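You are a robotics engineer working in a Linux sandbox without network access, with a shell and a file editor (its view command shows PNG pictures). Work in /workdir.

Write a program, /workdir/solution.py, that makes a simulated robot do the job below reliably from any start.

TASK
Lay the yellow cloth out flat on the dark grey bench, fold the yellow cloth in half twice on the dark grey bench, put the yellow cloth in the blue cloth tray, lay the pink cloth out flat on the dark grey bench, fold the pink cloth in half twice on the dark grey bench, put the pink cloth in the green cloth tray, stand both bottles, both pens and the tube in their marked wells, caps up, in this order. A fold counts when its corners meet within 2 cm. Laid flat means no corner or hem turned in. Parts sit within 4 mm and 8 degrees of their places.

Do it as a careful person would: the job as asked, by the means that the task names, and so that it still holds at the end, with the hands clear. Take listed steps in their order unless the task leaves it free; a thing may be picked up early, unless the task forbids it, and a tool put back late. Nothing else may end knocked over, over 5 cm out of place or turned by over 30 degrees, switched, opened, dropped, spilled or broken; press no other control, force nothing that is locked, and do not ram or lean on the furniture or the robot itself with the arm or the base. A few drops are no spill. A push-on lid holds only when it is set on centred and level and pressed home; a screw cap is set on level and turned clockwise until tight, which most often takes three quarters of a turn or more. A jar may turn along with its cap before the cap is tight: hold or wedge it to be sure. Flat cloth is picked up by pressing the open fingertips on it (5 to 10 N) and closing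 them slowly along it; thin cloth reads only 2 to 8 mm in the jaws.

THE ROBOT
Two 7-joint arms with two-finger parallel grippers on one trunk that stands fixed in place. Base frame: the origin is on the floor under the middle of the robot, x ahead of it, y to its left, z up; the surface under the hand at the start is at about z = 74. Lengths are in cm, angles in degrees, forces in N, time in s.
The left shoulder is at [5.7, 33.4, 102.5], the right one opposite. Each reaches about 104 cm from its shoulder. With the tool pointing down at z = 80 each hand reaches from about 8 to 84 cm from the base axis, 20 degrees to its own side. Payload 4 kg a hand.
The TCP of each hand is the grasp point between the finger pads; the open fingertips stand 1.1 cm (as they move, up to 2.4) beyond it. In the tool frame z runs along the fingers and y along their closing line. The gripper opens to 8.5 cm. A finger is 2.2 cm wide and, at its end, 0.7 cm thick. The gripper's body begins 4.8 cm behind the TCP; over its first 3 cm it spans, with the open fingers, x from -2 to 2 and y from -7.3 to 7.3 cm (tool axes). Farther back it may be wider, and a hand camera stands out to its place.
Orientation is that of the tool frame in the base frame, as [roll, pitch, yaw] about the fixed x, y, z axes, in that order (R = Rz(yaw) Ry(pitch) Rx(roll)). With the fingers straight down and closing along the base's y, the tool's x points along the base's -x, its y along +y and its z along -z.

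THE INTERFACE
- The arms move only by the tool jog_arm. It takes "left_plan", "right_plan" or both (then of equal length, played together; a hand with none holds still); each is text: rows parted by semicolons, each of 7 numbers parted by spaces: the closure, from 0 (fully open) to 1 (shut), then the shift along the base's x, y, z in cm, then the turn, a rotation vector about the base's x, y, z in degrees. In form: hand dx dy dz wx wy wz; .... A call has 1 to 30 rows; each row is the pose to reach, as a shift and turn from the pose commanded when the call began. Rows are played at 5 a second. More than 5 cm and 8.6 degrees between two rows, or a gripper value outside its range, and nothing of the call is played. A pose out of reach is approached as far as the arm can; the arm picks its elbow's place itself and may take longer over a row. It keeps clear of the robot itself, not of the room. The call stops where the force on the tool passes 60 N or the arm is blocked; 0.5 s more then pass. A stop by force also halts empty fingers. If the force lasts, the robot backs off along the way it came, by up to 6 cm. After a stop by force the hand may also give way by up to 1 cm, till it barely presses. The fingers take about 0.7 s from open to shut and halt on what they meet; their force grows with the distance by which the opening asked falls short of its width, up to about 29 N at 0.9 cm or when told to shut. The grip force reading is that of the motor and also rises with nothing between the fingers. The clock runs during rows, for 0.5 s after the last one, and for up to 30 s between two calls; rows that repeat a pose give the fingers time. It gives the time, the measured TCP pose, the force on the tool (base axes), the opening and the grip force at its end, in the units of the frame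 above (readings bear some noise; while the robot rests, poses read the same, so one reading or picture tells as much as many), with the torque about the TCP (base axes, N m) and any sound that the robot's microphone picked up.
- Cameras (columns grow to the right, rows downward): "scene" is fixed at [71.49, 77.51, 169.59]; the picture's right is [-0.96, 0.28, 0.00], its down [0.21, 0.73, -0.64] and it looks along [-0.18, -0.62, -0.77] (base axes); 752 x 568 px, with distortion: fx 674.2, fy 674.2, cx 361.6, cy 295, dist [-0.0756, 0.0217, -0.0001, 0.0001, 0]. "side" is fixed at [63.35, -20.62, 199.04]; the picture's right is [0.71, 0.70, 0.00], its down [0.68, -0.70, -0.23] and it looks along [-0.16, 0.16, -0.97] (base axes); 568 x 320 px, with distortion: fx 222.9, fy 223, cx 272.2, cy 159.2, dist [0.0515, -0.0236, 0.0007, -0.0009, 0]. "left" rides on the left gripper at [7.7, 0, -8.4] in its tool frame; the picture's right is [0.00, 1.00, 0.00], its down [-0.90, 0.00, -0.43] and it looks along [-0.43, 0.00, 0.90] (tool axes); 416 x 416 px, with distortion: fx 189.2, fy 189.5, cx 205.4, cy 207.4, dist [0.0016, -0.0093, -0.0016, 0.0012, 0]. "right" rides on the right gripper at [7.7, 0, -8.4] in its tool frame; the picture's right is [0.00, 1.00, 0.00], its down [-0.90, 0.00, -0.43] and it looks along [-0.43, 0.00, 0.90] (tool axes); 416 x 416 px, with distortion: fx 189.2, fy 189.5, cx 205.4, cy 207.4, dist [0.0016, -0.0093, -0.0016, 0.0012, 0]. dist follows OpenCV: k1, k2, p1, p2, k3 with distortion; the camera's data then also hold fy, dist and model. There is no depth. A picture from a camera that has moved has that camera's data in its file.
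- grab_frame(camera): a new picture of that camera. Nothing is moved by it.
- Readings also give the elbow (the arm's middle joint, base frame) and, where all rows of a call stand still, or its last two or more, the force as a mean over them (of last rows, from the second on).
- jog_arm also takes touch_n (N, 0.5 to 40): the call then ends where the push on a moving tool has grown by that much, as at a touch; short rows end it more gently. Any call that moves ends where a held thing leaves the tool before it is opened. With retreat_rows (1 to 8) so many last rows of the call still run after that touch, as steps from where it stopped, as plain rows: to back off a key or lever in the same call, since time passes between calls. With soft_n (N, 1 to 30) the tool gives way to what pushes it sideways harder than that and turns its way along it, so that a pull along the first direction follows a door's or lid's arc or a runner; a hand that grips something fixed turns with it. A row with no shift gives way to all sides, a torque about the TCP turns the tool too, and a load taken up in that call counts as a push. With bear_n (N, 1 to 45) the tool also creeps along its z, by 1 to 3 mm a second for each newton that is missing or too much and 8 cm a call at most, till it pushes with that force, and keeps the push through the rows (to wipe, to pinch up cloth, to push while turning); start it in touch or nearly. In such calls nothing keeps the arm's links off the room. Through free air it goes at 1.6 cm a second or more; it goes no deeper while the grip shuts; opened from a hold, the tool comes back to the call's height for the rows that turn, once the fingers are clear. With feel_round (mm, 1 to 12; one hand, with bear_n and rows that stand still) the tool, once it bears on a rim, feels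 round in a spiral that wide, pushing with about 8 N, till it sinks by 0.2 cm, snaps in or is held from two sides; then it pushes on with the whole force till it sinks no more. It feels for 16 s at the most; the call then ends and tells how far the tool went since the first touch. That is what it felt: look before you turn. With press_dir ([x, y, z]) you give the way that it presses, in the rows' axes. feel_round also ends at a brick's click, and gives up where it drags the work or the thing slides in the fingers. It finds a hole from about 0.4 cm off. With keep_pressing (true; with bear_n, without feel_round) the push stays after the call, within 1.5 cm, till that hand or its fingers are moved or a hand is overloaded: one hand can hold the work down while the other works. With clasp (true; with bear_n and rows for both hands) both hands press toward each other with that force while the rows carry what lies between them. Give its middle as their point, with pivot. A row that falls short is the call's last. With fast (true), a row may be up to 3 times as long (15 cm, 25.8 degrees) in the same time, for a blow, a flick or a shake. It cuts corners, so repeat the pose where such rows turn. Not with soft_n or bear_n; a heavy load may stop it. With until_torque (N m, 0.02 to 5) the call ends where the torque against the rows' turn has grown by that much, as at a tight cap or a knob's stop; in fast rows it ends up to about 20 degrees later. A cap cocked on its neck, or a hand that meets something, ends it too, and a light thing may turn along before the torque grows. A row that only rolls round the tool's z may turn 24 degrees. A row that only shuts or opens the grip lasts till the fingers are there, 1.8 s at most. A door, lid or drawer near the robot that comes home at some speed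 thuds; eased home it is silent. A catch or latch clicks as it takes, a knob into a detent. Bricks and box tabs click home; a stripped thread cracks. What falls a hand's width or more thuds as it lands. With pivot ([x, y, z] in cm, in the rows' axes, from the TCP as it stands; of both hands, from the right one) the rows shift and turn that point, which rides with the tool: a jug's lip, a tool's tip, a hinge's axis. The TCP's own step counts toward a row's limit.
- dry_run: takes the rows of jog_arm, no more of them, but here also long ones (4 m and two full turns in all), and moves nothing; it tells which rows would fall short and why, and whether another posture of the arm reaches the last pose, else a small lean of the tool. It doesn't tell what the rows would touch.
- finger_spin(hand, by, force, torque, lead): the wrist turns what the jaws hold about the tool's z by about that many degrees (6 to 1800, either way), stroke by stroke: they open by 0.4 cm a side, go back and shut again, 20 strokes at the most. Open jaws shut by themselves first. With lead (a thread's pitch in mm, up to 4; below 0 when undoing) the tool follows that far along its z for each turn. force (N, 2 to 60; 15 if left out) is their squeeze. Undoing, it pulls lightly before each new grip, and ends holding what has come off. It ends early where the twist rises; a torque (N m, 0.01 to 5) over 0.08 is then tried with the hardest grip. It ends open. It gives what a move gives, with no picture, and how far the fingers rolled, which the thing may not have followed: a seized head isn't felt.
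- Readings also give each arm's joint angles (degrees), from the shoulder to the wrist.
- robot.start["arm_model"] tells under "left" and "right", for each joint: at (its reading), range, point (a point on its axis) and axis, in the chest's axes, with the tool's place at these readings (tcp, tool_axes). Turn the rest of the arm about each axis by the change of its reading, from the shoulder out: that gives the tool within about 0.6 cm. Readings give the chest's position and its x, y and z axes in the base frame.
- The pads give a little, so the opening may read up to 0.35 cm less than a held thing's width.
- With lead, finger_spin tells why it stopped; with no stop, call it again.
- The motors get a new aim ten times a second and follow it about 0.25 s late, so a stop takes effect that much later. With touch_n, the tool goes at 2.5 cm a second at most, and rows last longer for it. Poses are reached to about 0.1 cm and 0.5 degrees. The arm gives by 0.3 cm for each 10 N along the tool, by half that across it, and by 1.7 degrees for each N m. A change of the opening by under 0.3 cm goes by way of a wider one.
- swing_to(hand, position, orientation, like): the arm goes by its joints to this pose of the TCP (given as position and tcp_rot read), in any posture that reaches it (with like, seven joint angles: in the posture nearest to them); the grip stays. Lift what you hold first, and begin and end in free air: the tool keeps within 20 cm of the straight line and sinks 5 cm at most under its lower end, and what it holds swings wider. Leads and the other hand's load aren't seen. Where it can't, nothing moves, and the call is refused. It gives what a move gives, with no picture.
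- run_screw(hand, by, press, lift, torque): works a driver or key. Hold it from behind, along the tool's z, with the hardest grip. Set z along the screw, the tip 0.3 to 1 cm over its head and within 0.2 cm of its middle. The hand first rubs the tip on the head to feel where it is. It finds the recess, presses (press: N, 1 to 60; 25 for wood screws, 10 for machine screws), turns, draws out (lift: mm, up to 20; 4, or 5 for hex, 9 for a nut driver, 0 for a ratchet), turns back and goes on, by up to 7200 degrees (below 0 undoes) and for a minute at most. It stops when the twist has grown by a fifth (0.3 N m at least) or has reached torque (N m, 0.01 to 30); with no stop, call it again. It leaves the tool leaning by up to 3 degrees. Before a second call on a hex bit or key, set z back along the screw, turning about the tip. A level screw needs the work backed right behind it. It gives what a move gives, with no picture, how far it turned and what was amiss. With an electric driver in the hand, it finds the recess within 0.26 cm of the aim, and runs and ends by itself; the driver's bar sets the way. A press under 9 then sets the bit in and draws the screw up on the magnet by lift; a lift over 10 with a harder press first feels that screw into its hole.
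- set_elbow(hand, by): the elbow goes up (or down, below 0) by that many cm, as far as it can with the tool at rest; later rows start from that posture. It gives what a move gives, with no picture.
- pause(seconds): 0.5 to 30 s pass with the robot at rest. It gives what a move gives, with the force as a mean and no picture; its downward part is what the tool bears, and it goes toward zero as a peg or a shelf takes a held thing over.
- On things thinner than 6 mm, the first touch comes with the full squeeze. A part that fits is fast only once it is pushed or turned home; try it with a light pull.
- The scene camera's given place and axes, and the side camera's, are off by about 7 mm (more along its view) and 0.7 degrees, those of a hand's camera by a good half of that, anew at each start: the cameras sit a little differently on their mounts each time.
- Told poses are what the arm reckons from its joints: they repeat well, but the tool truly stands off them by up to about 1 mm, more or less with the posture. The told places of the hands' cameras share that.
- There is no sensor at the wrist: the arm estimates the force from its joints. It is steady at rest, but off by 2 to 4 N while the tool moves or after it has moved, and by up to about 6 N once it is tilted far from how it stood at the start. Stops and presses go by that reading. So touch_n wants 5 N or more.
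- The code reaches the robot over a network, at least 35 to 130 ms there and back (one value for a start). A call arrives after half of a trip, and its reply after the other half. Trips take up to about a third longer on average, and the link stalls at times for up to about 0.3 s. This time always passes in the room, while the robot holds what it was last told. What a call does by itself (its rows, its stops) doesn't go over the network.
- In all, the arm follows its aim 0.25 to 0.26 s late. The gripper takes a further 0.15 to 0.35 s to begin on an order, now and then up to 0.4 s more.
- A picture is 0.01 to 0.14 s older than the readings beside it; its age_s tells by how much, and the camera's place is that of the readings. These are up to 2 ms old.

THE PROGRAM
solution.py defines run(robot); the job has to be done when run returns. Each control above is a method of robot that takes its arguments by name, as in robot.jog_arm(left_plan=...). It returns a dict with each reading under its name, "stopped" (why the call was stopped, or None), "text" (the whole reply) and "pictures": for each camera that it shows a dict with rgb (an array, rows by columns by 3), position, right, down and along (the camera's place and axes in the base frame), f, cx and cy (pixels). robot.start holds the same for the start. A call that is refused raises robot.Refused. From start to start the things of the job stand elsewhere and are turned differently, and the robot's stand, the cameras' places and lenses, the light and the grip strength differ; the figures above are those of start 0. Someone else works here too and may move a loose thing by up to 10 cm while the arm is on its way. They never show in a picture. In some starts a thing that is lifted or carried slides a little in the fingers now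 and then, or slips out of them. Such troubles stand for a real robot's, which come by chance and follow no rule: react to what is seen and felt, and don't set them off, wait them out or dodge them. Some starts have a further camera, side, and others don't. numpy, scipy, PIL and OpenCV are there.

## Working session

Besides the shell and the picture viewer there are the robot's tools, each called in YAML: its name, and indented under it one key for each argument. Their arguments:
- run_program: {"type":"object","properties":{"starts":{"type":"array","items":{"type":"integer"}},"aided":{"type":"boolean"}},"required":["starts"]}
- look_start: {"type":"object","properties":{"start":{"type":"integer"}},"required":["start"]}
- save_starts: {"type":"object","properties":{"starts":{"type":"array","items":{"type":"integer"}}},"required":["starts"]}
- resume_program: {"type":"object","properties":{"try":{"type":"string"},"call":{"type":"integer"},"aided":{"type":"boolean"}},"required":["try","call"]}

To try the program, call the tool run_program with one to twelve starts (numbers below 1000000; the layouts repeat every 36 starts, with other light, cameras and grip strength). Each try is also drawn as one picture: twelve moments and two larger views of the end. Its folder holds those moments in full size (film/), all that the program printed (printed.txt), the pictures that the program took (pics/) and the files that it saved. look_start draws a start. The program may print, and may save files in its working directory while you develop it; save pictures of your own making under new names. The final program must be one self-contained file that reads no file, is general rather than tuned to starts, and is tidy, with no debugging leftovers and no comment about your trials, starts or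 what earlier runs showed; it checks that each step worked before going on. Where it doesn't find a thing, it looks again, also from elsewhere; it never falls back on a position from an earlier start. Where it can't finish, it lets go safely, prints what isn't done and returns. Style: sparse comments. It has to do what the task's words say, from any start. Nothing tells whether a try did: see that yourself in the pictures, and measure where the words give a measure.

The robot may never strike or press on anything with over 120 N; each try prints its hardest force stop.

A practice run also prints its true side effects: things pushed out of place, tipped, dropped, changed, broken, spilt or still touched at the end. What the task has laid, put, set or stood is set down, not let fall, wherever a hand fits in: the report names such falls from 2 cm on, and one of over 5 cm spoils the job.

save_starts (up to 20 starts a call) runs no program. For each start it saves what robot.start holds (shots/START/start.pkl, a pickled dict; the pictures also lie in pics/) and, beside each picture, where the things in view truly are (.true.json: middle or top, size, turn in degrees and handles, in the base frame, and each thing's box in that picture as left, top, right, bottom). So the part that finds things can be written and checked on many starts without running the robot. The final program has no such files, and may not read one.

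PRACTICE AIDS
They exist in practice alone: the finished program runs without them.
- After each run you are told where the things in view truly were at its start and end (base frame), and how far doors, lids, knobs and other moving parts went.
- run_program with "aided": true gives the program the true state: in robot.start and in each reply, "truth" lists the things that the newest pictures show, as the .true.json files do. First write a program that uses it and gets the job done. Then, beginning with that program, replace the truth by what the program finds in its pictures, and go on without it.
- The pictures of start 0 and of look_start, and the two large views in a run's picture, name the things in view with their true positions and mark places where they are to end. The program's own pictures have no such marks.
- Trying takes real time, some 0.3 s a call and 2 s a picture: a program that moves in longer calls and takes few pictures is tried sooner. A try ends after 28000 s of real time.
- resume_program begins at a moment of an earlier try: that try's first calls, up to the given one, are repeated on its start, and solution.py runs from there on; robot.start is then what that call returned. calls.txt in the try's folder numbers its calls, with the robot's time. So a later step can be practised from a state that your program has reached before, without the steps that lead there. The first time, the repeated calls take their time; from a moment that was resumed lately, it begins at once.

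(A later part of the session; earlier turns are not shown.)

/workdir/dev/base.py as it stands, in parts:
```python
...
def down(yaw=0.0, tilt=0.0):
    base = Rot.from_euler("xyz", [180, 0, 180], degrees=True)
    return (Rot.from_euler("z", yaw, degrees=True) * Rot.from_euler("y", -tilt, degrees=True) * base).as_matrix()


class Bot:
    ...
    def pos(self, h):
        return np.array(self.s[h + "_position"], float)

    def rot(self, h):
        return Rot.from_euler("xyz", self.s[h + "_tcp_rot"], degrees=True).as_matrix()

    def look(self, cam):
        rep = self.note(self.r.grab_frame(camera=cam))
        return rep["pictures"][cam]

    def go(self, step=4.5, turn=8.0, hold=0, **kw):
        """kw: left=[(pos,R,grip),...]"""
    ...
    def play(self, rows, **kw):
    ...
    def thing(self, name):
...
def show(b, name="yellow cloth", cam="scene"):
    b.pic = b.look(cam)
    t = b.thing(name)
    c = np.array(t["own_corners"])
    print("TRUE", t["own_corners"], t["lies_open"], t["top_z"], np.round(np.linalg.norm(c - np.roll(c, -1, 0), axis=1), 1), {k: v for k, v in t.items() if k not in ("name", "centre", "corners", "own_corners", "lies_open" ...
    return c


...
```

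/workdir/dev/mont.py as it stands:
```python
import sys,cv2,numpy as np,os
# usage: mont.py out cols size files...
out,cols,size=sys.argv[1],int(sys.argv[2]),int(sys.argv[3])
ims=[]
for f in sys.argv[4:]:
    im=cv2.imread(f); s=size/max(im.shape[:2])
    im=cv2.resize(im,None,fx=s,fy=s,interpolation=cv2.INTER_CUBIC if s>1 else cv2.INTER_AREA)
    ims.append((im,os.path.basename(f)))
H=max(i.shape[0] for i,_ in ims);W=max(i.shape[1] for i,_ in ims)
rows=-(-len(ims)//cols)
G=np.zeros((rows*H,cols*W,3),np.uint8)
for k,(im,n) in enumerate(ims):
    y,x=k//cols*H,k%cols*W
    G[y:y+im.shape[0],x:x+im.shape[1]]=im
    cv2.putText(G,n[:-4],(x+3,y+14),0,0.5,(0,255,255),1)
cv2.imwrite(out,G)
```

resume_program:
  try: "runs/015_start1"
  call: 51
  aided: true

```text
start 1: the program ran to its end; ended at 139 s after 11 calls; force stops 0; side effects: none; picture: runs/016_start1/film.png
truly, at the start (base frame, cm): yellow cloth middle [59.3, 11.5, 75.8], its own corners [[49.8, 13.5, 74.1], [53.0, 6.2, 74.1], [65.7, 11.9, 74.1], [58.2, 19.6, 74.1]], 31% lying open; dark grey bench top [58.8, 2.0, 74.0], turned -90.0 degrees; blue cloth tray top [59.3, -29.5, 74.4], turned -90.0 degrees; pink cloth middle [59.9, -9.4, 75.6], its own corners [[51.3, -13.9, 74.1], [58.2, -11.3, 74.1], [70.6, -13.4, 74.1], [59.1, -13.7, 74.9]], 30% lying open; green cloth tray top [36.8, -29.5, 74.4], turned -90.0 degrees; kit block middle [58.5, 33.6, 75.5], turned -76.0 degrees; alcohol bottle middle [47.9, 48.0, 78.7], turned 178.0 degrees; cleaner bottle middle [31.6, 20.6, 78.7], turned 7.0 degrees; swab tube middle [40.6, 38.6, 78.1], turned -144.0 degrees; flux pen middle [46.7, 26.4, 74.8], turned -9.0 degrees; oil pen middle [31.5, 34.1, 74.8], turned 36.0 degrees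; green cloth tray middle [36.8, -29.5, 75.2], turned -90.0 degrees; blue cloth tray middle [59.3, -29.5, 75.2], turned -90.0 degrees
truly, at the end (base frame, cm): yellow cloth middle [54.4, 12.3, 75.1], its own corners [[54.6, 14.2, 74.3], [69.7, 9.2, 74.1], [58.2, 15.3, 74.6], [39.4, 14.2, 74.1]], 52% lying open; dark grey bench top [58.8, 2.0, 74.0], turned -90.0 degrees; blue cloth tray top [59.3, -29.5, 74.4], turned -90.0 degrees; pink cloth middle [76.6, -30.5, 75.8], its own corners [[71.1, -19.5, 74.1], [75.5, -35.7, 74.1], [72.7, -39.2, 74.1], [73.1, -30.4, 76.2]], 26% lying open; green cloth tray top [36.8, -29.5, 74.4], turned -90.0 degrees; kit block middle [58.5, 33.6, 75.5], turned -76.0 degrees; alcohol bottle middle [47.9, 48.0, 78.7], turned 178.0 degrees; cleaner bottle middle [31.6, 20.6, 78.7], turned 7.0 degrees; swab tube middle [40.6, 38.6, 78.1], turned -144.0 degrees; flux pen middle [46.7, 26.4, 74.8], turned -9.0 degrees; oil pen middle [31.5, 34.1, 74.8], turned 36.0 degrees; green cloth tray middle [36.8, -29.5, 75.2], turned -90.0 degrees; blue cloth tray middle [59.3, -29.5, 75.2], turned -90.0 degrees
jog5 2/113.5 ('l', 45.0, 11.85, 90.11, 'F', -0.1, 0.5, 0.8, 'w', 8.52) ('r', 42.0, -15.02, 89.99, 'F', 0.2, 0.4, 1.4, 'w', 8.47) 
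jog5 5/115.8 ('l', 44.26, 9.51, 76.75, 'F', 0.0, 0.7, 0.5, 'w', 3.29) ('r', 41.86, -11.58, 76.69, 'F', -0.2, 0.5, 0.3, 'w', 3.19) 
jog6 24/123.8 ('l', 44.25, 9.33, 76.58, 'F', -0.4, -0.9, 6.6, 'w', 0.24) ('r', 41.88, -11.54, 76.53, 'F', -1.5, -2.0, 8.6, 'w', 0.0) 
grip [26.7, 21.3]
jog11 9/126.5 ('l', 59.94, 7.86, 103.66, 'F', -0.2, 1.0, 0.6, 'w', 0.24) ('r', 59.99, -9.74, 103.71, 'F', -1.3, 1.1, -0.7, 'w', 0.0) 
jog18 11/130.7 ('l', 60.03, 13.03, 103.97, 'F', -0.6, -1.0, 0.7, 'w', 0.24) ('r', 59.98, -15.01, 104.04, 'F', -0.9, -0.5, 0.2, 'w', 0.0) 
TRUE [[60.6, 16.5, 84.5], [69.2, 11.0, 74.1], [58.4, 15.0, 79.3], [57.9, 13.6, 99.9]] 0.2 103.4 [14.6 12.6 20.7 15.9] {}
jog16 13/134.6 ('l', 41.95, 12.53, 76.78, 'F', 0.1, -0.8, 1.4, 'w', 0.24) ('r', 42.0, -14.59, 76.63, 'F', 1.1, 0.2, 1.1, 'w', 0.0) 
TRUE [[54.6, 14.2, 74.3], [69.7, 9.2, 74.1], [58.2, 15.3, 74.6], [40.0, 13.2, 74.1]] 0.49 77.6 [15.9 13.  18.3 14.6] {}
jog7 5/136.7 ('l', 42.03, 14.33, 76.57, 'F', -0.3, 0.1, 1.6, 'w', 3.43) ('r', 42.03, -16.3, 76.61, 'F', -1.9, 0.9, 1.6, 'w', 3.43) 
jog9 3/139.2 ('l', 47.99, -1.96, 105.02, 'F', 0.3, 0.5, 0.4, 'w', 8.52) ('r', 44.96, -32.09, 100.01, 'F', -1.4, 0.7, -0.2, 'w', 8.52) 
TRUE [[54.6, 14.2, 74.3], [69.7, 9.2, 74.1], [58.2, 15.3, 74.6], [39.4, 14.2, 74.1]] 0.52 77.4 [15.9 13.  18.8 15.2] {}
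```

```bash
cd /workdir && cat >> dev/base.py <<'EOF'


def pinch2(b, spec, w=0.6, rows=(0.7, 0.8, 0.9, 0.985, 0.948, 1.0), n=7, z=76.7):
    """spec: hand -> (xy, R, drift) drift = unit vector toward the finger that stays still (or zeros)"""
    b.go(**{h: [([p[0], p[1], 81], R, w), ([p[0], p[1], 78], R, w), ([p[0], p[1], z], R, w)] for h, (p, R, d) in spec.items()})
    b.play({h: [(b.pos(h) + np.append(spec[h][2], 0) * 4.25 * (min(g, 0.95) - w), b.rot(h), g) for g in (w, w) + rows] for h in spec}, bear_n=n)
    print('grip', [b.s[h + '_grip_force'] for h in spec])
EOF
cat > dev/e9.py <<'EOF'


def run(robot):
    b = Bot(robot)
    b.grip = {"left": 0.0, "right": 0.0}
    L, R = np.array([43.2, 12.5]), np.array([40.2, -13.6])
    u = (L - R) / np.linalg.norm(L - R); v = np.array([u[1], -u[0]])
    yaw = np.degrees(np.arctan2(u[1], u[0])) - 90
    b.go(left=([45, 12, 90], None, None), right=([42, -15, 90], None, None))
    pinch2(b, {"left": (L - 3.0 * u + 1.4 * v, down(yaw), -u), "right": (R + 2.6 * u + 1.4 * v, down(yaw), u)}, w=0.62)
    b.look("left"); b.look("right")
    if min(b.s["left_gripper_width"], b.s["right_gripper_width"]) < 0.1:
        return
    x, y = 60, -1
    b.go(left=[(b.pos("left") + [3, -0.3, 8], None, None), ([x, y + 8.5, 104], down(0, 0), None)], right=[(b.pos("right") + [3, 0.3, 8], None, None), ([x, y - 8.5, 104], down(0, 0), None)], step=3.5)
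    b.go(left=([x, y + 14, 104], None, None), right=([x, y - 14, 104], None, None), step=0.3, touch_n=5)
    show(b)
    yl, yr = b.pos("left")[1] - 0.4, b.pos("right")[1] + 0.4
    path = [(66, 103, 0), (66, 100, 0), (44, 78, 0), (42, 76.7, 0)]
    b.go(left=[([x, yl, z], down(0, t), None) for x, z, t in path], right=[([x, yr, z], down(0, t), None) for x, z, t in path], step=3)
    show(b)
    b.go(left=([42, yl + 1.7, 76.6], None, 0.6), right=([42, yr - 1.7, 76.6], None, 0.6), step=0.4, hold=2)
    b.go(left=[([42, yl + 1.7, 84], None, None), ([48, -2, 105], down(0), 0.0)], right=[([42, yr - 1.7, 84], None, None), ([45, -32, 100], down(0), 0.0)])
    show(b, cam="left")
EOF
cat dev/base.py dev/e9.py > solution.py
```

```text
(no output)
```

resume_program:
  try: "runs/015_start1"
  call: 51
  aided: true

```text
start 1: the program ran to its end; ended at 121 s after 5 calls; force stops 0; side effects: yellow cloth is still touched; picture: runs/017_start1/film.png
truly, at the start (base frame, cm): yellow cloth middle [59.3, 11.5, 75.8], its own corners [[49.8, 13.5, 74.1], [53.0, 6.2, 74.1], [65.7, 11.9, 74.1], [58.2, 19.6, 74.1]], 31% lying open; dark grey bench top [58.8, 2.0, 74.0], turned -90.0 degrees; blue cloth tray top [59.3, -29.5, 74.4], turned -90.0 degrees; pink cloth middle [59.9, -9.4, 75.6], its own corners [[51.3, -13.9, 74.1], [58.2, -11.3, 74.1], [70.6, -13.4, 74.1], [59.1, -13.7, 74.9]], 30% lying open; green cloth tray top [36.8, -29.5, 74.4], turned -90.0 degrees; kit block middle [58.5, 33.6, 75.5], turned -76.0 degrees; alcohol bottle middle [47.9, 48.0, 78.7], turned 178.0 degrees; cleaner bottle middle [31.6, 20.6, 78.7], turned 7.0 degrees; swab tube middle [40.6, 38.6, 78.1], turned -144.0 degrees; flux pen middle [46.7, 26.4, 74.8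], turned -9.0 degrees; oil pen middle [31.5, 34.1, 74.8], turned 36.0 degrees; green cloth tray middle [36.8, -29.5, 75.2], turned -90.0 degrees; blue cloth tray middle [59.3, -29.5, 75.2], turned -90.0 degrees
truly, at the end (base frame, cm): yellow cloth middle [53.2, 0.0, 74.5], its own corners [[64.9, 6.1, 74.5], [66.0, -12.0, 74.1], [40.5, -12.1, 74.1], [42.1, 9.1, 74.0]], 79% lying open; dark grey bench top [58.8, 2.0, 74.0], turned -90.0 degrees; blue cloth tray top [59.3, -29.5, 74.4], turned -90.0 degrees; pink cloth middle [76.6, -30.5, 75.8], its own corners [[71.1, -19.5, 74.1], [75.5, -35.7, 74.1], [72.7, -39.2, 74.1], [73.1, -30.4, 76.2]], 26% lying open; kit block middle [58.5, 33.6, 75.5], turned -76.0 degrees; alcohol bottle middle [47.9, 48.0, 78.7], turned 178.0 degrees; cleaner bottle middle [31.6, 20.6, 78.7], turned 7.0 degrees; swab tube middle [40.6, 38.6, 78.1], turned -144.0 degrees; flux pen middle [46.7, 26.4, 74.8], turned -9.0 degrees; oil pen middle [31.5, 34.1, 74.8], turned 36.0 degrees; green cloth tray middle [36.8, -29.5, 75.2], turned -90.0 degrees; blue cloth tray middle [59.3, -29.5, 75.2], turned -90.0 degrees
jog5 3/113.5 ('l', 45.01, 11.82, 90.11, 'F', -0.4, 0.5, 0.7, 'w', 8.47) ('r', 41.96, -15.12, 89.92, 'F', 0.0, 0.6, 1.4, 'w', 8.47) 
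jog5 5/115.8 ('l', 44.26, 9.5, 76.7, 'F', -0.2, 0.4, 0.9, 'w', 3.29) ('r', 41.92, -11.11, 76.82, 'F', -0.2, 0.4, 0.3, 'w', 3.19) 
jog8 18/120.4 ('l', 44.07, 8.06, 76.57, 'F', -0.1, 0.7, 6.7, 'w', 0.19) ('r', 42.14, -9.68, 76.54, 'F', -1.6, -0.5, 6.4, 'w', 0.0) 
grip [27.2, 21.8]
```

```bash
cd /workdir; python dev/mont.py v/a.png 3 500 $(ls runs/017_start1/pics/*.png | tail -6)
```

```text
(no output)
```

View /workdir/v/a.png

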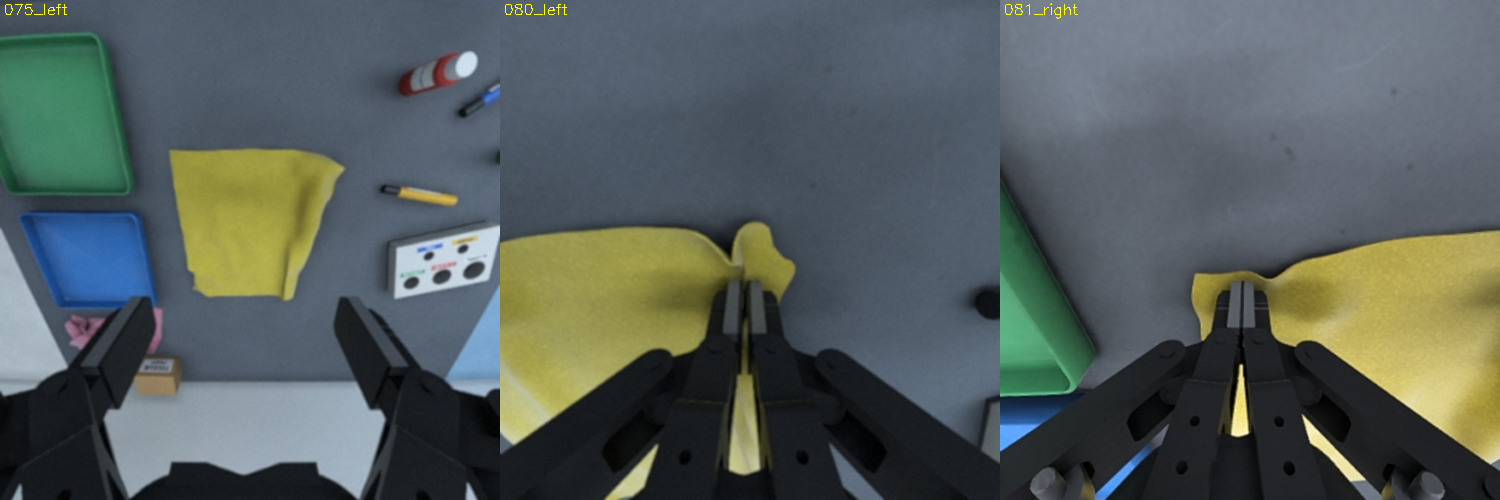

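```bash
cd /workdir && cat > dev/e10.py <<'EOF'


def lean(b, h):
    R = b.rot(h)
    return round(float(np.degrees(R[2, 1])), 2), round(float(np.degrees(R[2, 0])), 2)


def run(robot):
    global VERB
    VERB = False
    b = Bot(robot)
    b.grip = {"left": 0.0, "right": 0.0}
    h = "right"
    b.go(left=([45, 22, 100], None, None), right=([42, -15, 90], None, None))
    for n, w, roll, rows in [(7, .62, 0, 1), (12, .62, 0, 1), (7, .62, 1.0, 1), (7, .62, -1.0, 1), (7, .4, 0, 1), (7, .62, 0, 4), (20, .62, 0, 1)]:
        b.look("scene")
        c = np.array(b.thing("yellow cloth")["own_corners"])[:, :2]
        p = c[2] + [1.5, 1.0 + 4.25 * (1 - w)]
        R = Rot.from_euler("x", roll, degrees=True).as_matrix() @ down(0)
        b.go(right=[([*p, 79], R, w), ([*p, 77.0], R, w)])
        m0 = np.array(b.s[h + "_moment"]); l0 = lean(b, h)
        b.play({h: [(b.pos(h), b.rot(h), w)] * 4}, bear_n=n)
        m1 = np.array(b.s[h + "_moment"]); l1 = lean(b, h); z = b.pos(h)[2]
        gs = list(np.linspace(w, 0.985, 2 + 2 * rows)) + [0.948, 1.0]
        t = b.s["clock"]
        b.play({h: [(b.pos(h), b.rot(h), g) for g in gs]}, bear_n=n)
        print(n, w, roll, rows, "c", c[2], "lean", l0, l1, lean(b, h), "z", z, b.pos(h)[2], "M", (m1 - m0).round(2), "->", b.s[h + "_gripper_width"], b.s[h + "_grip_force"], round(b.s["clock"] - t, 1))
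        b.look("right")
        b.go(right=(b.pos(h) + [0, 0, 0.1], None, w), hold=2)
        b.go(right=(b.pos(h) + [0, 0, 3], None, w))
EOF
cat dev/base.py dev/e10.py > solution.py
```

```text
(no output)
```

resume_program:
  try: "runs/015_start1"
  call: 51
  aided: true

```text
start 1: the program ran to its end; ended at 193 s after 50 calls; force stops 0; side effects: none; picture: runs/018_start1/film.png
truly, at the start (base frame, cm): yellow cloth middle [59.3, 11.5, 75.8], its own corners [[49.8, 13.5, 74.1], [53.0, 6.2, 74.1], [65.7, 11.9, 74.1], [58.2, 19.6, 74.1]], 31% lying open; dark grey bench top [58.8, 2.0, 74.0], turned -90.0 degrees; blue cloth tray top [59.3, -29.5, 74.4], turned -90.0 degrees; pink cloth middle [59.9, -9.4, 75.6], its own corners [[51.3, -13.9, 74.1], [58.2, -11.3, 74.1], [70.6, -13.4, 74.1], [59.1, -13.7, 74.9]], 30% lying open; green cloth tray top [36.8, -29.5, 74.4], turned -90.0 degrees; kit block middle [58.5, 33.6, 75.5], turned -76.0 degrees; alcohol bottle middle [47.9, 48.0, 78.7], turned 178.0 degrees; cleaner bottle middle [31.6, 20.6, 78.7], turned 7.0 degrees; swab tube middle [40.6, 38.6, 78.1], turned -144.0 degrees; flux pen middle [46.7, 26.4, 74.8], turned -9.0 degrees; oil pen middle [31.5, 34.1, 74.8], turned 36.0 degrees; green cloth tray middle [36.8, -29.5, 75.2], turned -90.0 degrees; blue cloth tray middle [59.3, -29.5, 75.2], turned -90.0 degrees
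truly, at the end (base frame, cm): yellow cloth middle [51.2, -4.4, 74.5], its own corners [[63.5, 4.0, 74.1], [63.0, -16.3, 74.1], [38.3, -16.9, 74.1], [39.6, 6.6, 74.1]], 83% lying open; dark grey bench top [58.8, 2.0, 74.0], turned -90.0 degrees; blue cloth tray top [59.3, -29.5, 74.4], turned -90.0 degrees; pink cloth middle [76.6, -30.5, 75.8], its own corners [[71.1, -19.5, 74.1], [75.5, -35.7, 74.1], [72.7, -39.2, 74.1], [73.1, -30.4, 76.2]], 26% lying open; green cloth tray top [36.8, -29.5, 74.4], turned -90.0 degrees; kit block middle [58.5, 33.6, 75.5], turned -76.0 degrees; alcohol bottle middle [47.9, 48.0, 78.7], turned 178.0 degrees; cleaner bottle middle [31.6, 20.6, 78.7], turned 7.0 degrees; swab tube middle [40.6, 38.6, 78.1], turned -144.0 degrees; flux pen middle [46.7, 26.4, 74.8], turned -9.0 degrees; oil pen middle [31.5, 34.1, 74.8], turned 36.0 degrees; green cloth tray middle [36.8, -29.5, 75.2], turned -90.0 degrees; blue cloth tray middle [59.3, -29.5, 75.2], turned -90.0 degrees
7 0.62 0 1 c [ 40.2 -13.6] lean (-0.2, 0.4) (-0.1, 0.2) (0.0, 0.1) z 76.49 76.57 M [-0.02 -0.09 -0.01] -> 0.89 26.6 2.2
12 0.62 0 1 c [ 40.3 -13.7] lean (-0.0, 0.1) (-0.0, -0.1) (0.3, -0.2) z 76.47 76.57 M [-0.06 -0.29  0.01] -> 0.19 26.7 7.6
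7 0.62 1.0 1 c [ 39.5 -14. ] lean (1.2, -0.3) (1.1, -0.4) (1.1, -0.3) z 76.54 76.58 M [-0.26 -0.04  0.07] -> 0.24 26.6 8.2
7 0.62 -1.0 1 c [ 39.4 -14.7] lean (-1.1, 0.4) (-0.8, 0.2) (-0.5, -0.1) z 76.47 76.56 M [0.04 0.29 0.09] -> 0.24 26.7 7.6
7 0.4 0 1 c [ 38.9 -15. ] lean (-0.5, -0.1) (-0.4, -0.2) (-0.3, -0.2) z 76.25 76.56 M [ 0.2   0.08 -0.06] -> 0.36 26.5 4.3
7 0.62 0 4 c [ 38.7 -15.8] lean (-0.3, 0.4) (-0.2, 0.2) (0.0, -0.1) z 76.49 76.56 M [-0.18 -0.05 -0.11] -> 0.12 26.9 8.6
20 0.62 0 1 c [ 39. -17.] lean (-0.1, 0.2) (-0.2, -0.1) (0.3, -0.2) z 76.46 76.56 M [-0.17 -0.26  0.13] -> 0.19 26.2 7.6
```

```bash
cd /workdir; python dev/mont.py v/a.png 4 380 $(ls runs/018_start1/pics/*right.png | tail -7)
```

```text
(no output)
```

View /workdir/v/a.png

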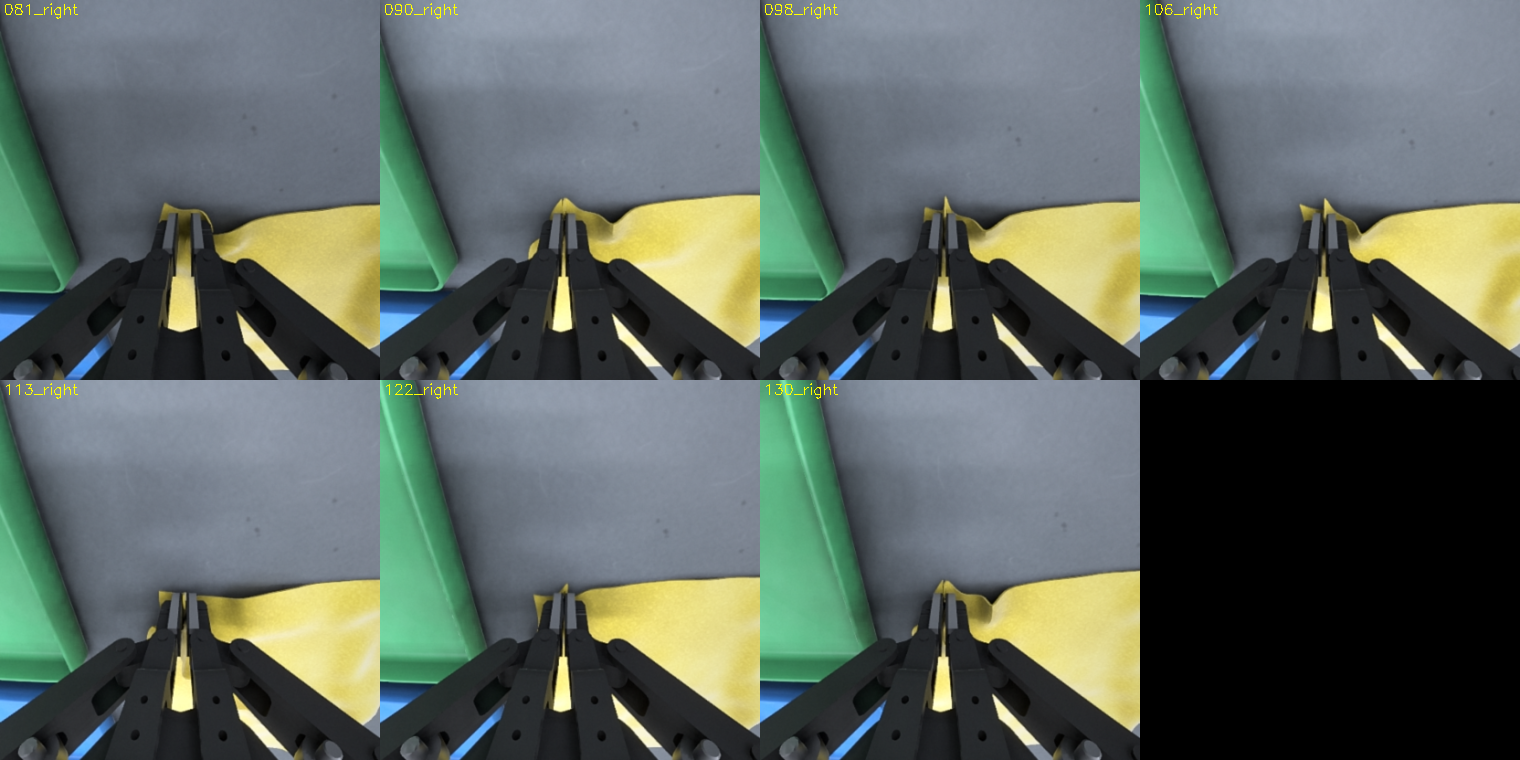

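```bash
cd /workdir
python - <<'EOF'
s=open('/workdir/dev/base.py').read()
i=s.index('def pinch2')
s=s[:i]+'''def pinch2(b, spec, w=0.6, n=8, z=77.0, k=8):
    """spec: hand -> (xy, R, drift) drift = unit vector toward the finger that stays still (or zeros)"""
    b.go(**{h: [([p[0], p[1], z + 4], R, w), ([p[0], p[1], z], R, w)] for h, (p, R, d) in spec.items()})
    b.play({h: [(b.pos(h), b.rot(h), w)] * 4 for h in spec}, bear_n=n)
    gs = list(np.linspace(w, 0.985, k + 1)[1:]) + [0.948, 1.0]
    b.play({h: [(b.pos(h) + np.append(spec[h][2], 0) * 4.25 * (min(g, 0.95) - w), b.rot(h), g) for g in gs] for h in spec}, bear_n=n)
    print('grip', [(b.s[h + '_gripper_width'], b.s[h + '_grip_force']) for h in spec])
'''
open('/workdir/dev/base.py','w').write(s)
EOF
cat dev/base.py dev/e9.py > solution.py
```

```text
(no output)
```

resume_program:
  try: "runs/015_start1"
  call: 51
  aided: true

```text
start 1: the program ran to its end; ended at 125 s after 6 calls; force stops 0; side effects: yellow cloth is still touched; picture: runs/019_start1/film.png
truly, at the start (base frame, cm): yellow cloth middle [59.3, 11.5, 75.8], its own corners [[49.8, 13.5, 74.1], [53.0, 6.2, 74.1], [65.7, 11.9, 74.1], [58.2, 19.6, 74.1]], 31% lying open; dark grey bench top [58.8, 2.0, 74.0], turned -90.0 degrees; blue cloth tray top [59.3, -29.5, 74.4], turned -90.0 degrees; pink cloth middle [59.9, -9.4, 75.6], its own corners [[51.3, -13.9, 74.1], [58.2, -11.3, 74.1], [70.6, -13.4, 74.1], [59.1, -13.7, 74.9]], 30% lying open; green cloth tray top [36.8, -29.5, 74.4], turned -90.0 degrees; kit block middle [58.5, 33.6, 75.5], turned -76.0 degrees; alcohol bottle middle [47.9, 48.0, 78.7], turned 178.0 degrees; cleaner bottle middle [31.6, 20.6, 78.7], turned 7.0 degrees; swab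 tube middle [40.6, 38.6, 78.1], turned -144.0 degrees; flux pen middle [46.7, 26.4, 74.8], turned -9.0 degrees; oil pen middle [31.5, 34.1, 74.8], turned 36.0 degrees; green cloth tray middle [36.8, -29.5, 75.2], turned -90.0 degrees; blue cloth tray middle [59.3, -29.5, 75.2], turned -90.0 degrees
truly, at the end (base frame, cm): yellow cloth middle [53.2, -0.2, 74.5], its own corners [[65.0, 6.3, 74.5], [66.0, -12.2, 74.1], [40.9, -12.9, 74.1], [42.2, 9.0, 74.0]], 79% lying open; dark grey bench top [58.8, 2.0, 74.0], turned -90.0 degrees; blue cloth tray top [59.3, -29.5, 74.4], turned -90.0 degrees; pink cloth middle [76.6, -30.5, 75.8], its own corners [[71.1, -19.5, 74.1], [75.5, -35.7, 74.1], [72.7, -39.2, 74.1], [73.1, -30.4, 76.2]], 26% lying open; kit block middle [58.5, 33.6, 75.5], turned -76.0 degrees; alcohol bottle middle [47.9, 48.0, 78.7], turned 178.0 degrees; cleaner bottle middle [31.6, 20.6, 78.7], turned 7.0 degrees; swab tube middle [40.6, 38.6, 78.1], turned -144.0 degrees; flux pen middle [46.7, 26.4, 74.8], turned -9.0 degrees; oil pen middle [31.5, 34.1, 74.8], turned 36.0 degrees; green cloth tray middle [36.8, -29.5, 75.2], turned -90.0 degrees; blue cloth tray middle [59.3, -29.5, 75.2], turned -90.0 degrees
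jog5 2/113.5 ('l', 44.98, 11.96, 90.01, 'F', 0.3, 0.4, 0.7, 'w', 8.47) ('r', 42.02, -15.1, 89.93, 'F', 0.4, 0.6, 1.7, 'w', 8.47) 
jog4 2/115.0 ('l', 44.22, 9.27, 77.03, 'F', -0.2, -0.6, 0.7, 'w', 3.29) ('r', 41.82, -11.17, 76.98, 'F', -0.7, 0.6, -0.2, 'w', 3.19) 
jog4 3/116.5 ('l', 44.25, 9.24, 76.49, 'F', 0.1, 0.3, 6.0, 'w', 3.31) ('r', 41.84, -11.14, 76.48, 'F', -2.2, -2.4, 9.5, 'w', 3.24) 
jog10 22/124.5 ('l', 44.1, 7.87, 76.57, 'F', -0.3, 0.6, 7.2, 'w', 0.19) ('r', 42.05, -9.72, 76.55, 'F', -1.8, 0.4, 7.3, 'w', 0.0) 
grip [(0.19, 26.9), (0.0, 20.6)]
```

```bash
cd /workdir; python dev/mont.py v/a.png 3 500 $(ls runs/019_start1/pics/*.png | tail -5)
```

```text
(no output)
```

View /workdir/v/a.png

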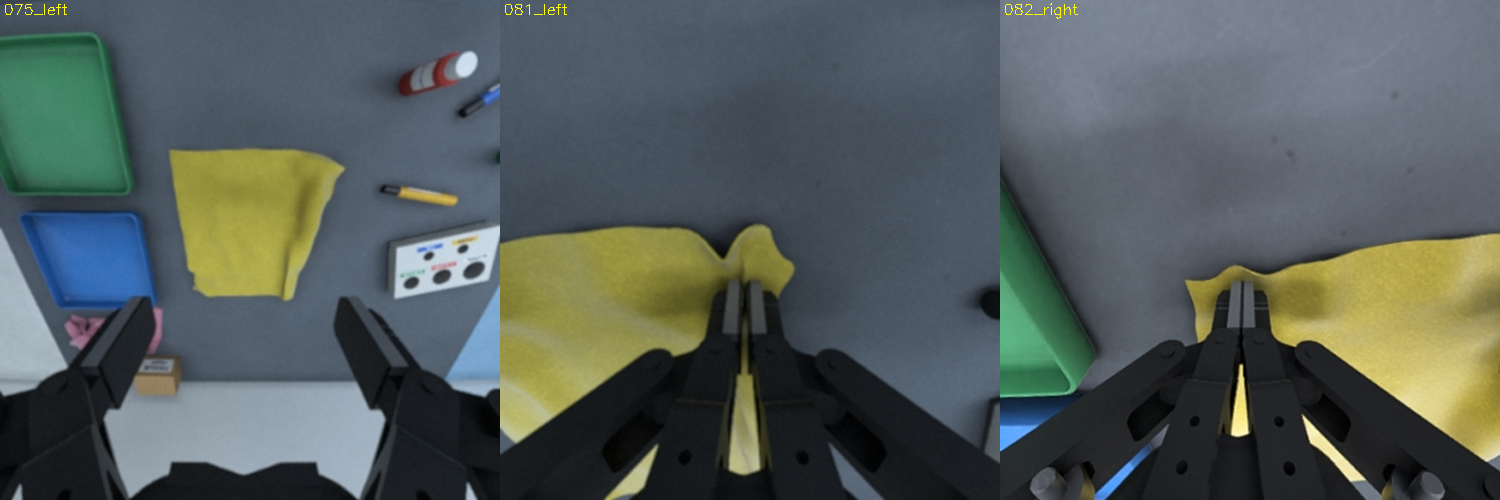

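```bash
cd /workdir && cat > dev/e9.py <<'EOF'


def run(robot):
    b = Bot(robot)
    b.grip = {"left": 0.0, "right": 0.0}
    L, R = np.array([43.2, 12.5]), np.array([40.2, -13.6])
    u = (L - R) / np.linalg.norm(L - R); v = np.array([u[1], -u[0]])
    yaw = np.degrees(np.arctan2(u[1], u[0])) - 90
    b.go(left=([45, 20, 95], None, None), right=([42, -22, 95], None, None))
    b.go(left=[(None, down(135), None), (None, down(265), None)], right=[(None, down(-135), None), (None, down(-265), None)], turn=22)
    w = 0.42
    pinch2(b, {"left": (L - 2.6 * u + 3.3 * v, down(yaw + 270), v), "right": (R + 1.5 * u + 3.3 * v, down(yaw - 270), v)}, w=w)
    b.look("left"); b.look("right")
    if min(b.s["left_gripper_width"], b.s["right_gripper_width"]) < 0.1:
        return
    x, y = 60, -1
    b.go(left=[(b.pos("left") + [3, -0.3, 8], None, None), ([x, y + 10.2, 102], down(270, 0), None)], right=[(b.pos("right") + [3, 0.3, 8], None, None), ([x, y - 10.2, 102], down(-270, 0), None)], step=3.5)
    b.go(left=([x, y + 14, 102], None, None), right=([x, y - 14, 102], None, None), step=0.3, touch_n=5)
    show(b)
    yl, yr = b.pos("left")[1] - 0.3, b.pos("right")[1] + 0.3
    path = [(68, 101), (68, 98), (48, 78), (46, 76.7)]
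    b.go(left=[([x, yl, z], None, None) for x, z in path], right=[([x, yr, z], None, None) for x, z in path], step=3)
    show(b)
    b.go(left=([43.6, yl, 76.5], None, w), right=([43.6, yr, 76.5], None, w), step=0.4, hold=2)
    b.go(left=[([43.6, yl, 84], None, None), ([53, 5, 105], None, 0.0)], right=[([43.6, yr, 84], None, None), ([45, -32, 100], None, 0.0)])
    show(b, cam="left")
EOF
cat dev/base.py dev/e9.py > solution.py
```

```text
(no output)
```

resume_program:
  try: "runs/015_start1"
  call: 51
  aided: true

```text
start 1: the program ran to its end; ended at 140 s after 15 calls; force stops 0; side effects: none; picture: runs/020_start1/film.png
truly, at the start (base frame, cm): yellow cloth middle [59.3, 11.5, 75.8], its own corners [[49.8, 13.5, 74.1], [53.0, 6.2, 74.1], [65.7, 11.9, 74.1], [58.2, 19.6, 74.1]], 31% lying open; dark grey bench top [58.8, 2.0, 74.0], turned -90.0 degrees; blue cloth tray top [59.3, -29.5, 74.4], turned -90.0 degrees; pink cloth middle [59.9, -9.4, 75.6], its own corners [[51.3, -13.9, 74.1], [58.2, -11.3, 74.1], [70.6, -13.4, 74.1], [59.1, -13.7, 74.9]], 30% lying open; green cloth tray top [36.8, -29.5, 74.4], turned -90.0 degrees; kit block middle [58.5, 33.6, 75.5], turned -76.0 degrees; alcohol bottle middle [47.9, 48.0, 78.7], turned 178.0 degrees; cleaner bottle middle [31.6, 20.6, 78.7], turned 7.0 degrees; swab tube middle [40.6, 38.6, 78.1], turned -144.0 degrees; flux pen middle [46.7, 26.4, 74.8], turned -9.0 degrees; oil pen middle [31.5, 34.1, 74.8], turned 36.0 degrees; green cloth tray middle [36.8, -29.5, 75.2], turned -90.0 degrees; blue cloth tray middle [59.3, -29.5, 75.2], turned -90.0 degrees
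truly, at the end (base frame, cm): yellow cloth middle [53.6, 1.0, 74.3], its own corners [[63.9, 16.5, 74.1], [67.3, -10.4, 74.1], [41.3, -14.0, 74.1], [48.3, 11.3, 75.2]], 83% lying open; dark grey bench top [58.8, 2.0, 74.0], turned -90.0 degrees; blue cloth tray top [59.3, -29.5, 74.4], turned -90.0 degrees; pink cloth middle [76.6, -30.5, 75.8], its own corners [[71.1, -19.5, 74.1], [75.5, -35.7, 74.1], [72.7, -39.2, 74.1], [73.1, -30.4, 76.2]], 26% lying open; green cloth tray top [36.8, -29.5, 74.4], turned -90.0 degrees; kit block middle [58.5, 33.6, 75.5], turned -76.0 degrees; alcohol bottle middle [47.9, 48.0, 78.7], turned 178.0 degrees; cleaner bottle middle [31.6, 20.6, 78.7], turned 7.0 degrees; swab tube middle [40.6, 38.6, 78.1], turned -144.0 degrees; flux pen middle [46.7, 26.4, 74.8], turned -9.0 degrees; oil pen middle [31.5, 34.1, 74.8], turned 36.0 degrees; green cloth tray middle [36.8, -29.5, 75.2], turned -90.0 degrees; blue cloth tray middle [59.3, -29.5, 75.2], turned -90.0 degrees
jog6 2/113.0 ('l', 44.98, 19.95, 95.04, 'F', 0.4, -0.4, 1.8, 'w', 8.47) ('r', 41.99, -22.02, 94.93, 'F', 0.5, 0.0, 1.3, 'w', 8.47) 
jog13 5/118.1 ('l', 45.02, 19.92, 95.12, 'F', 0.5, -0.4, 1.1, 'w', 8.52) ('r', 42.0, -22.0, 94.9, 'F', 0.2, 0.9, 0.0, 'w', 8.47) 
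jog5 4/119.8 ('l', 46.11, 9.61, 76.96, 'F', -1.1, -0.6, 0.5, 'w', 4.92) ('r', 43.67, -12.51, 77.0, 'F', -1.3, 0.2, -0.1, 'w', 4.92) 
jog4 4/121.2 ('l', 46.14, 9.54, 76.23, 'F', -1.0, -0.8, 7.2, 'w', 4.97) ('r', 43.72, -12.46, 76.25, 'F', -1.6, -2.7, 10.3, 'w', 4.97) 
jog10 9/124.3 ('l', 48.39, 9.21, 76.63, 'F', -2.2, -0.4, 9.3, 'w', 0.67) ('r', 45.88, -12.7, 76.57, 'F', -2.6, 0.0, 10.0, 'w', 0.29) 
grip [(0.67, 15.2), (0.29, 26.7)]
jog9 4/125.5 ('l', 49.69, 9.17, 79.66, 'F', 0.9, 0.8, -0.1, 'w', 0.29) ('r', 47.19, -12.62, 79.57, 'F', -0.3, -0.3, -0.5, 'w', 0.24) stopped in row 3 (left hand): the arm was blocked (arm near 
jog30 13/129.8 ('l', 51.58, 9.85, 83.89, 'F', 0.3, -2.6, -0.3, 'w', 0.29) ('r', 49.56, -13.0, 83.91, 'F', 0.7, 0.4, 0.8, 'w', 0.24) stopped in row 19 (right hand): the force on the tool change
TRUE [[65.7, 5.3, 74.2], [65.8, -12.7, 74.1], [49.0, -14.7, 80.5], [52.2, 12.2, 78.9]] 0.58 83.4 [18.  18.1 27.1 15.9] {}
jog21 20/134.8 ('l', 45.96, 9.67, 76.7, 'F', -0.3, 0.0, 2.8, 'w', 0.31) ('r', 46.06, -12.81, 76.74, 'F', 0.7, 0.0, 1.0, 'w', 0.24) 
TRUE [[64.0, 16.5, 74.1], [67.7, -10.3, 74.1], [45.2, -14.8, 74.1], [47.2, 11.7, 74.9]] 0.79 76.5 [27.1 22.9 26.6 17.5] {}
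jog9 8/137.2 ('l', 43.65, 9.5, 76.51, 'F', -0.9, 0.1, 1.2, 'w', 4.97) ('r', 43.58, -12.66, 76.46, 'F', -1.4, -0.5, -0.2, 'w', 4.92) 
jog8 4/140.2 ('l', 52.99, 5.01, 104.94, 'F', -0.4, 1.2, 0.1, 'w', 8.52) ('r', 44.89, -31.98, 99.94, 'F', -0.7, -0.2, 0.6, 'w', 8.52) 
TRUE [[63.9, 16.5, 74.1], [67.3, -10.4, 74.1], [41.3, -14.0, 74.1], [48.3, 11.3, 75.2]] 0.83 76.1 [27.1 26.2 26.3 16.5] {}
```

```bash
cd /workdir; python dev/mont.py v/a.png 3 500 $(ls runs/020_start1/pics/*.png | tail -5)
```

```text
(no output)
```

View /workdir/v/a.png

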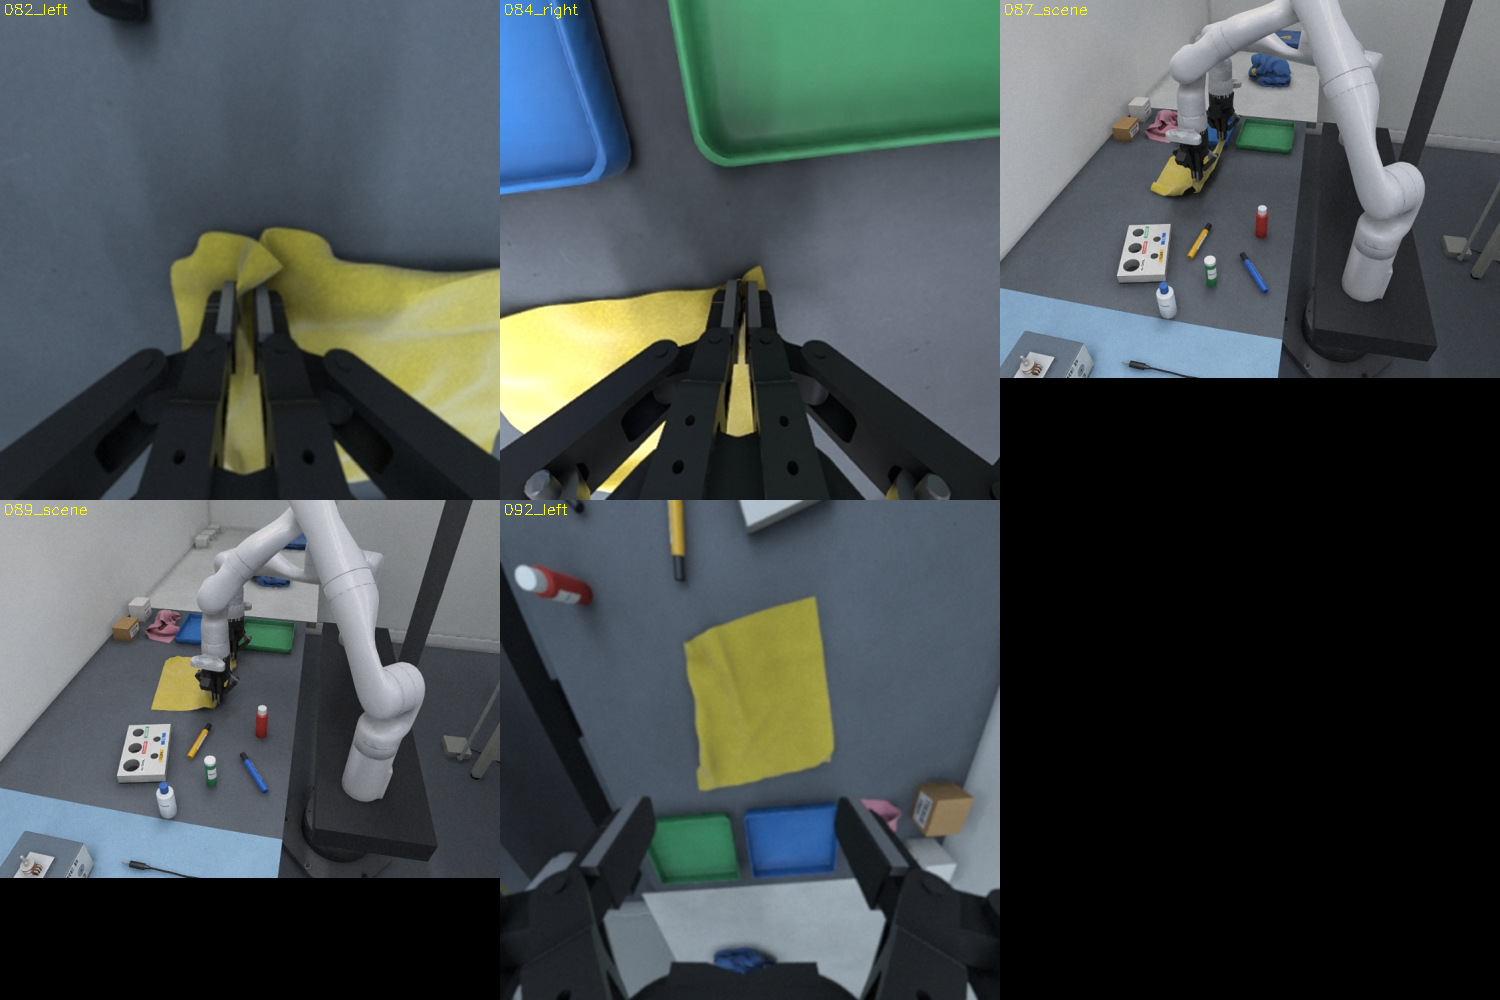

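```bash
cd /workdir
cat > dev/e11.py <<'EOF'


def run(robot):
    global VERB
    VERB = False
    b = Bot(robot)
    b.go(left=([55, 22, 95], None, 1), right=([55, -22, 95], None, 1))
    first = True
    for yl, yr in [(0, 0), (45, -45), (90, -90), (135, -135), (180, -180), (225, -225), (270, -270), (270, -90), (180, 0), (225, -45), (-30, 0)]:
        cur = getattr(b, "yy", (0, 0))
        b.go(left=[(None, down((cur[0] + yl) / 2), None), (None, down(yl), None)], right=[(None, down((cur[1] + yr) / 2), None), (None, down(yr), None)], turn=22)
        b.yy = (yl, yr)
        out = []
        for lean in (0, 12, 24):
            rows = lambda s: "; ".join("1 0 %.1f 0 %.1f 0 0" % (-s * d, -s * lean) for d in np.arange(5, 19.9, 0.5))
            rep = robot.dry_run(left_plan=rows(1), right_plan=rows(-1))
            if first:
                print(rep.keys(), rep["text"][:900]); first = False
            out.append(rep["text"][:110])
        print(yl, yr, out)
EOF
cat dev/base.py dev/e11.py > solution.py
```

```text
(no output)
```

run_program:
  starts: [1]

```text
start 1: the program ran to its end; ended at 24 s after 45 calls; force stops 0; side effects: none; picture: runs/021_start1/film.png
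truly, at the start (base frame, cm): yellow cloth middle [59.3, 11.5, 75.8], its own corners [[49.8, 13.5, 74.1], [53.0, 6.2, 74.1], [65.7, 11.9, 74.1], [58.2, 19.6, 74.1]], 31% lying open; dark grey bench top [58.8, 2.0, 74.0], turned -90.0 degrees; blue cloth tray top [59.3, -29.5, 74.4], turned -90.0 degrees; pink cloth middle [59.9, -9.4, 75.6], its own corners [[51.3, -13.9, 74.1], [58.2, -11.3, 74.1], [70.6, -13.4, 74.1], [59.1, -13.7, 74.9]], 30% lying open; green cloth tray top [36.8, -29.5, 74.4], turned -90.0 degrees; kit block middle [58.5, 33.6, 75.5], turned -76.0 degrees; alcohol bottle middle [47.9, 48.0, 78.7], turned 178.0 degrees; cleaner bottle middle [31.6, 20.6, 78.7], turned 7.0 degrees; swab tube middle [40.6, 38.6, 78.1], turned -144.0 degrees; flux pen middle [46.7, 26.4, 74.8], turned -9.0 degrees; oil pen middle [31.5, 34.1, 74.8], turned 36.0 degrees; green cloth tray middle [36.8, -29.5, 75.2], turned -90.0 degrees; blue cloth tray middle [59.3, -29.5, 75.2], turned -90.0 degrees
truly, at the end (base frame, cm): yellow cloth middle [59.3, 11.5, 75.8], its own corners [[49.8, 13.5, 74.1], [53.0, 6.2, 74.1], [65.7, 11.9, 74.1], [58.2, 19.6, 74.1]], 31% lying open; dark grey bench top [58.8, 2.0, 74.0], turned -90.0 degrees; blue cloth tray top [59.3, -29.5, 74.4], turned -90.0 degrees; pink cloth middle [59.9, -9.4, 75.6], its own corners [[51.3, -13.9, 74.1], [58.2, -11.3, 74.1], [70.6, -13.4, 74.1], [59.1, -13.7, 74.9]], 30% lying open; green cloth tray top [36.8, -29.5, 74.4], turned -90.0 degrees; kit block middle [58.5, 33.6, 75.5], turned -76.0 degrees; alcohol bottle middle [47.9, 48.0, 78.7], turned 178.0 degrees; cleaner bottle middle [31.6, 20.6, 78.7], turned 7.0 degrees; swab tube middle [40.6, 38.6, 78.1], turned -144.0 degrees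; flux pen middle [46.7, 26.4, 74.8], turned -9.0 degrees; oil pen middle [31.5, 34.1, 74.8], turned 36.0 degrees; blue cloth tray middle [59.3, -29.5, 75.2], turned -90.0 degrees; green cloth tray middle [36.8, -29.5, 75.2], turned -90.0 degrees; tissue box middle [88.3, -22.0, 76.7], turned -91.0 degrees; finger cot box middle [88.8, -37.0, 77.5], turned -90.0 degrees; black plug middle [50.4, 61.3, 74.6], turned -90.0 degrees
dict_keys(['stopped', 'text', 'right hand would fall short', 'pictures']) right hand would fall short: row 25 (row 25: the arm would meet the other arm; short by 0.5 cm and 0.0 degrees; another posture of the arm reaches the last pose)
0 0 ['right hand would fall short: row 25 (row 25: the arm would meet the other arm; short by 0.5 cm and 0.0 degrees', 'every row is in reach', 'every row is in reach']
45 -45 ['every row is in reach', 'every row is in reach', 'every row is in reach']
90 -90 ['every row is in reach', 'every row is in reach', 'every row is in reach']
135 -135 ['every row is in reach', 'every row is in reach', 'every row is in reach']
180 -180 ['every row is in reach', 'every row is in reach', 'every row is in reach']
225 -225 ['every row is in reach', 'every row is in reach', 'every row is in reach']
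270 -270 ['every row is in reach', 'every row is in reach', 'every row is in reach']
270 -90 ['every row is in reach', 'every row is in reach', 'every row is in reach']
180 0 ['every row is in reach', 'every row is in reach', 'every row is in reach']
225 -45 ['every row is in reach', 'every row is in reach', 'every row is in reach']
-30 0 ['left hand would fall short: row 26 (row 26: the arm would meet the other arm; short by 0.4 cm and 0.0 degrees;', 'every row is in reach', 'every row is in reach']
```

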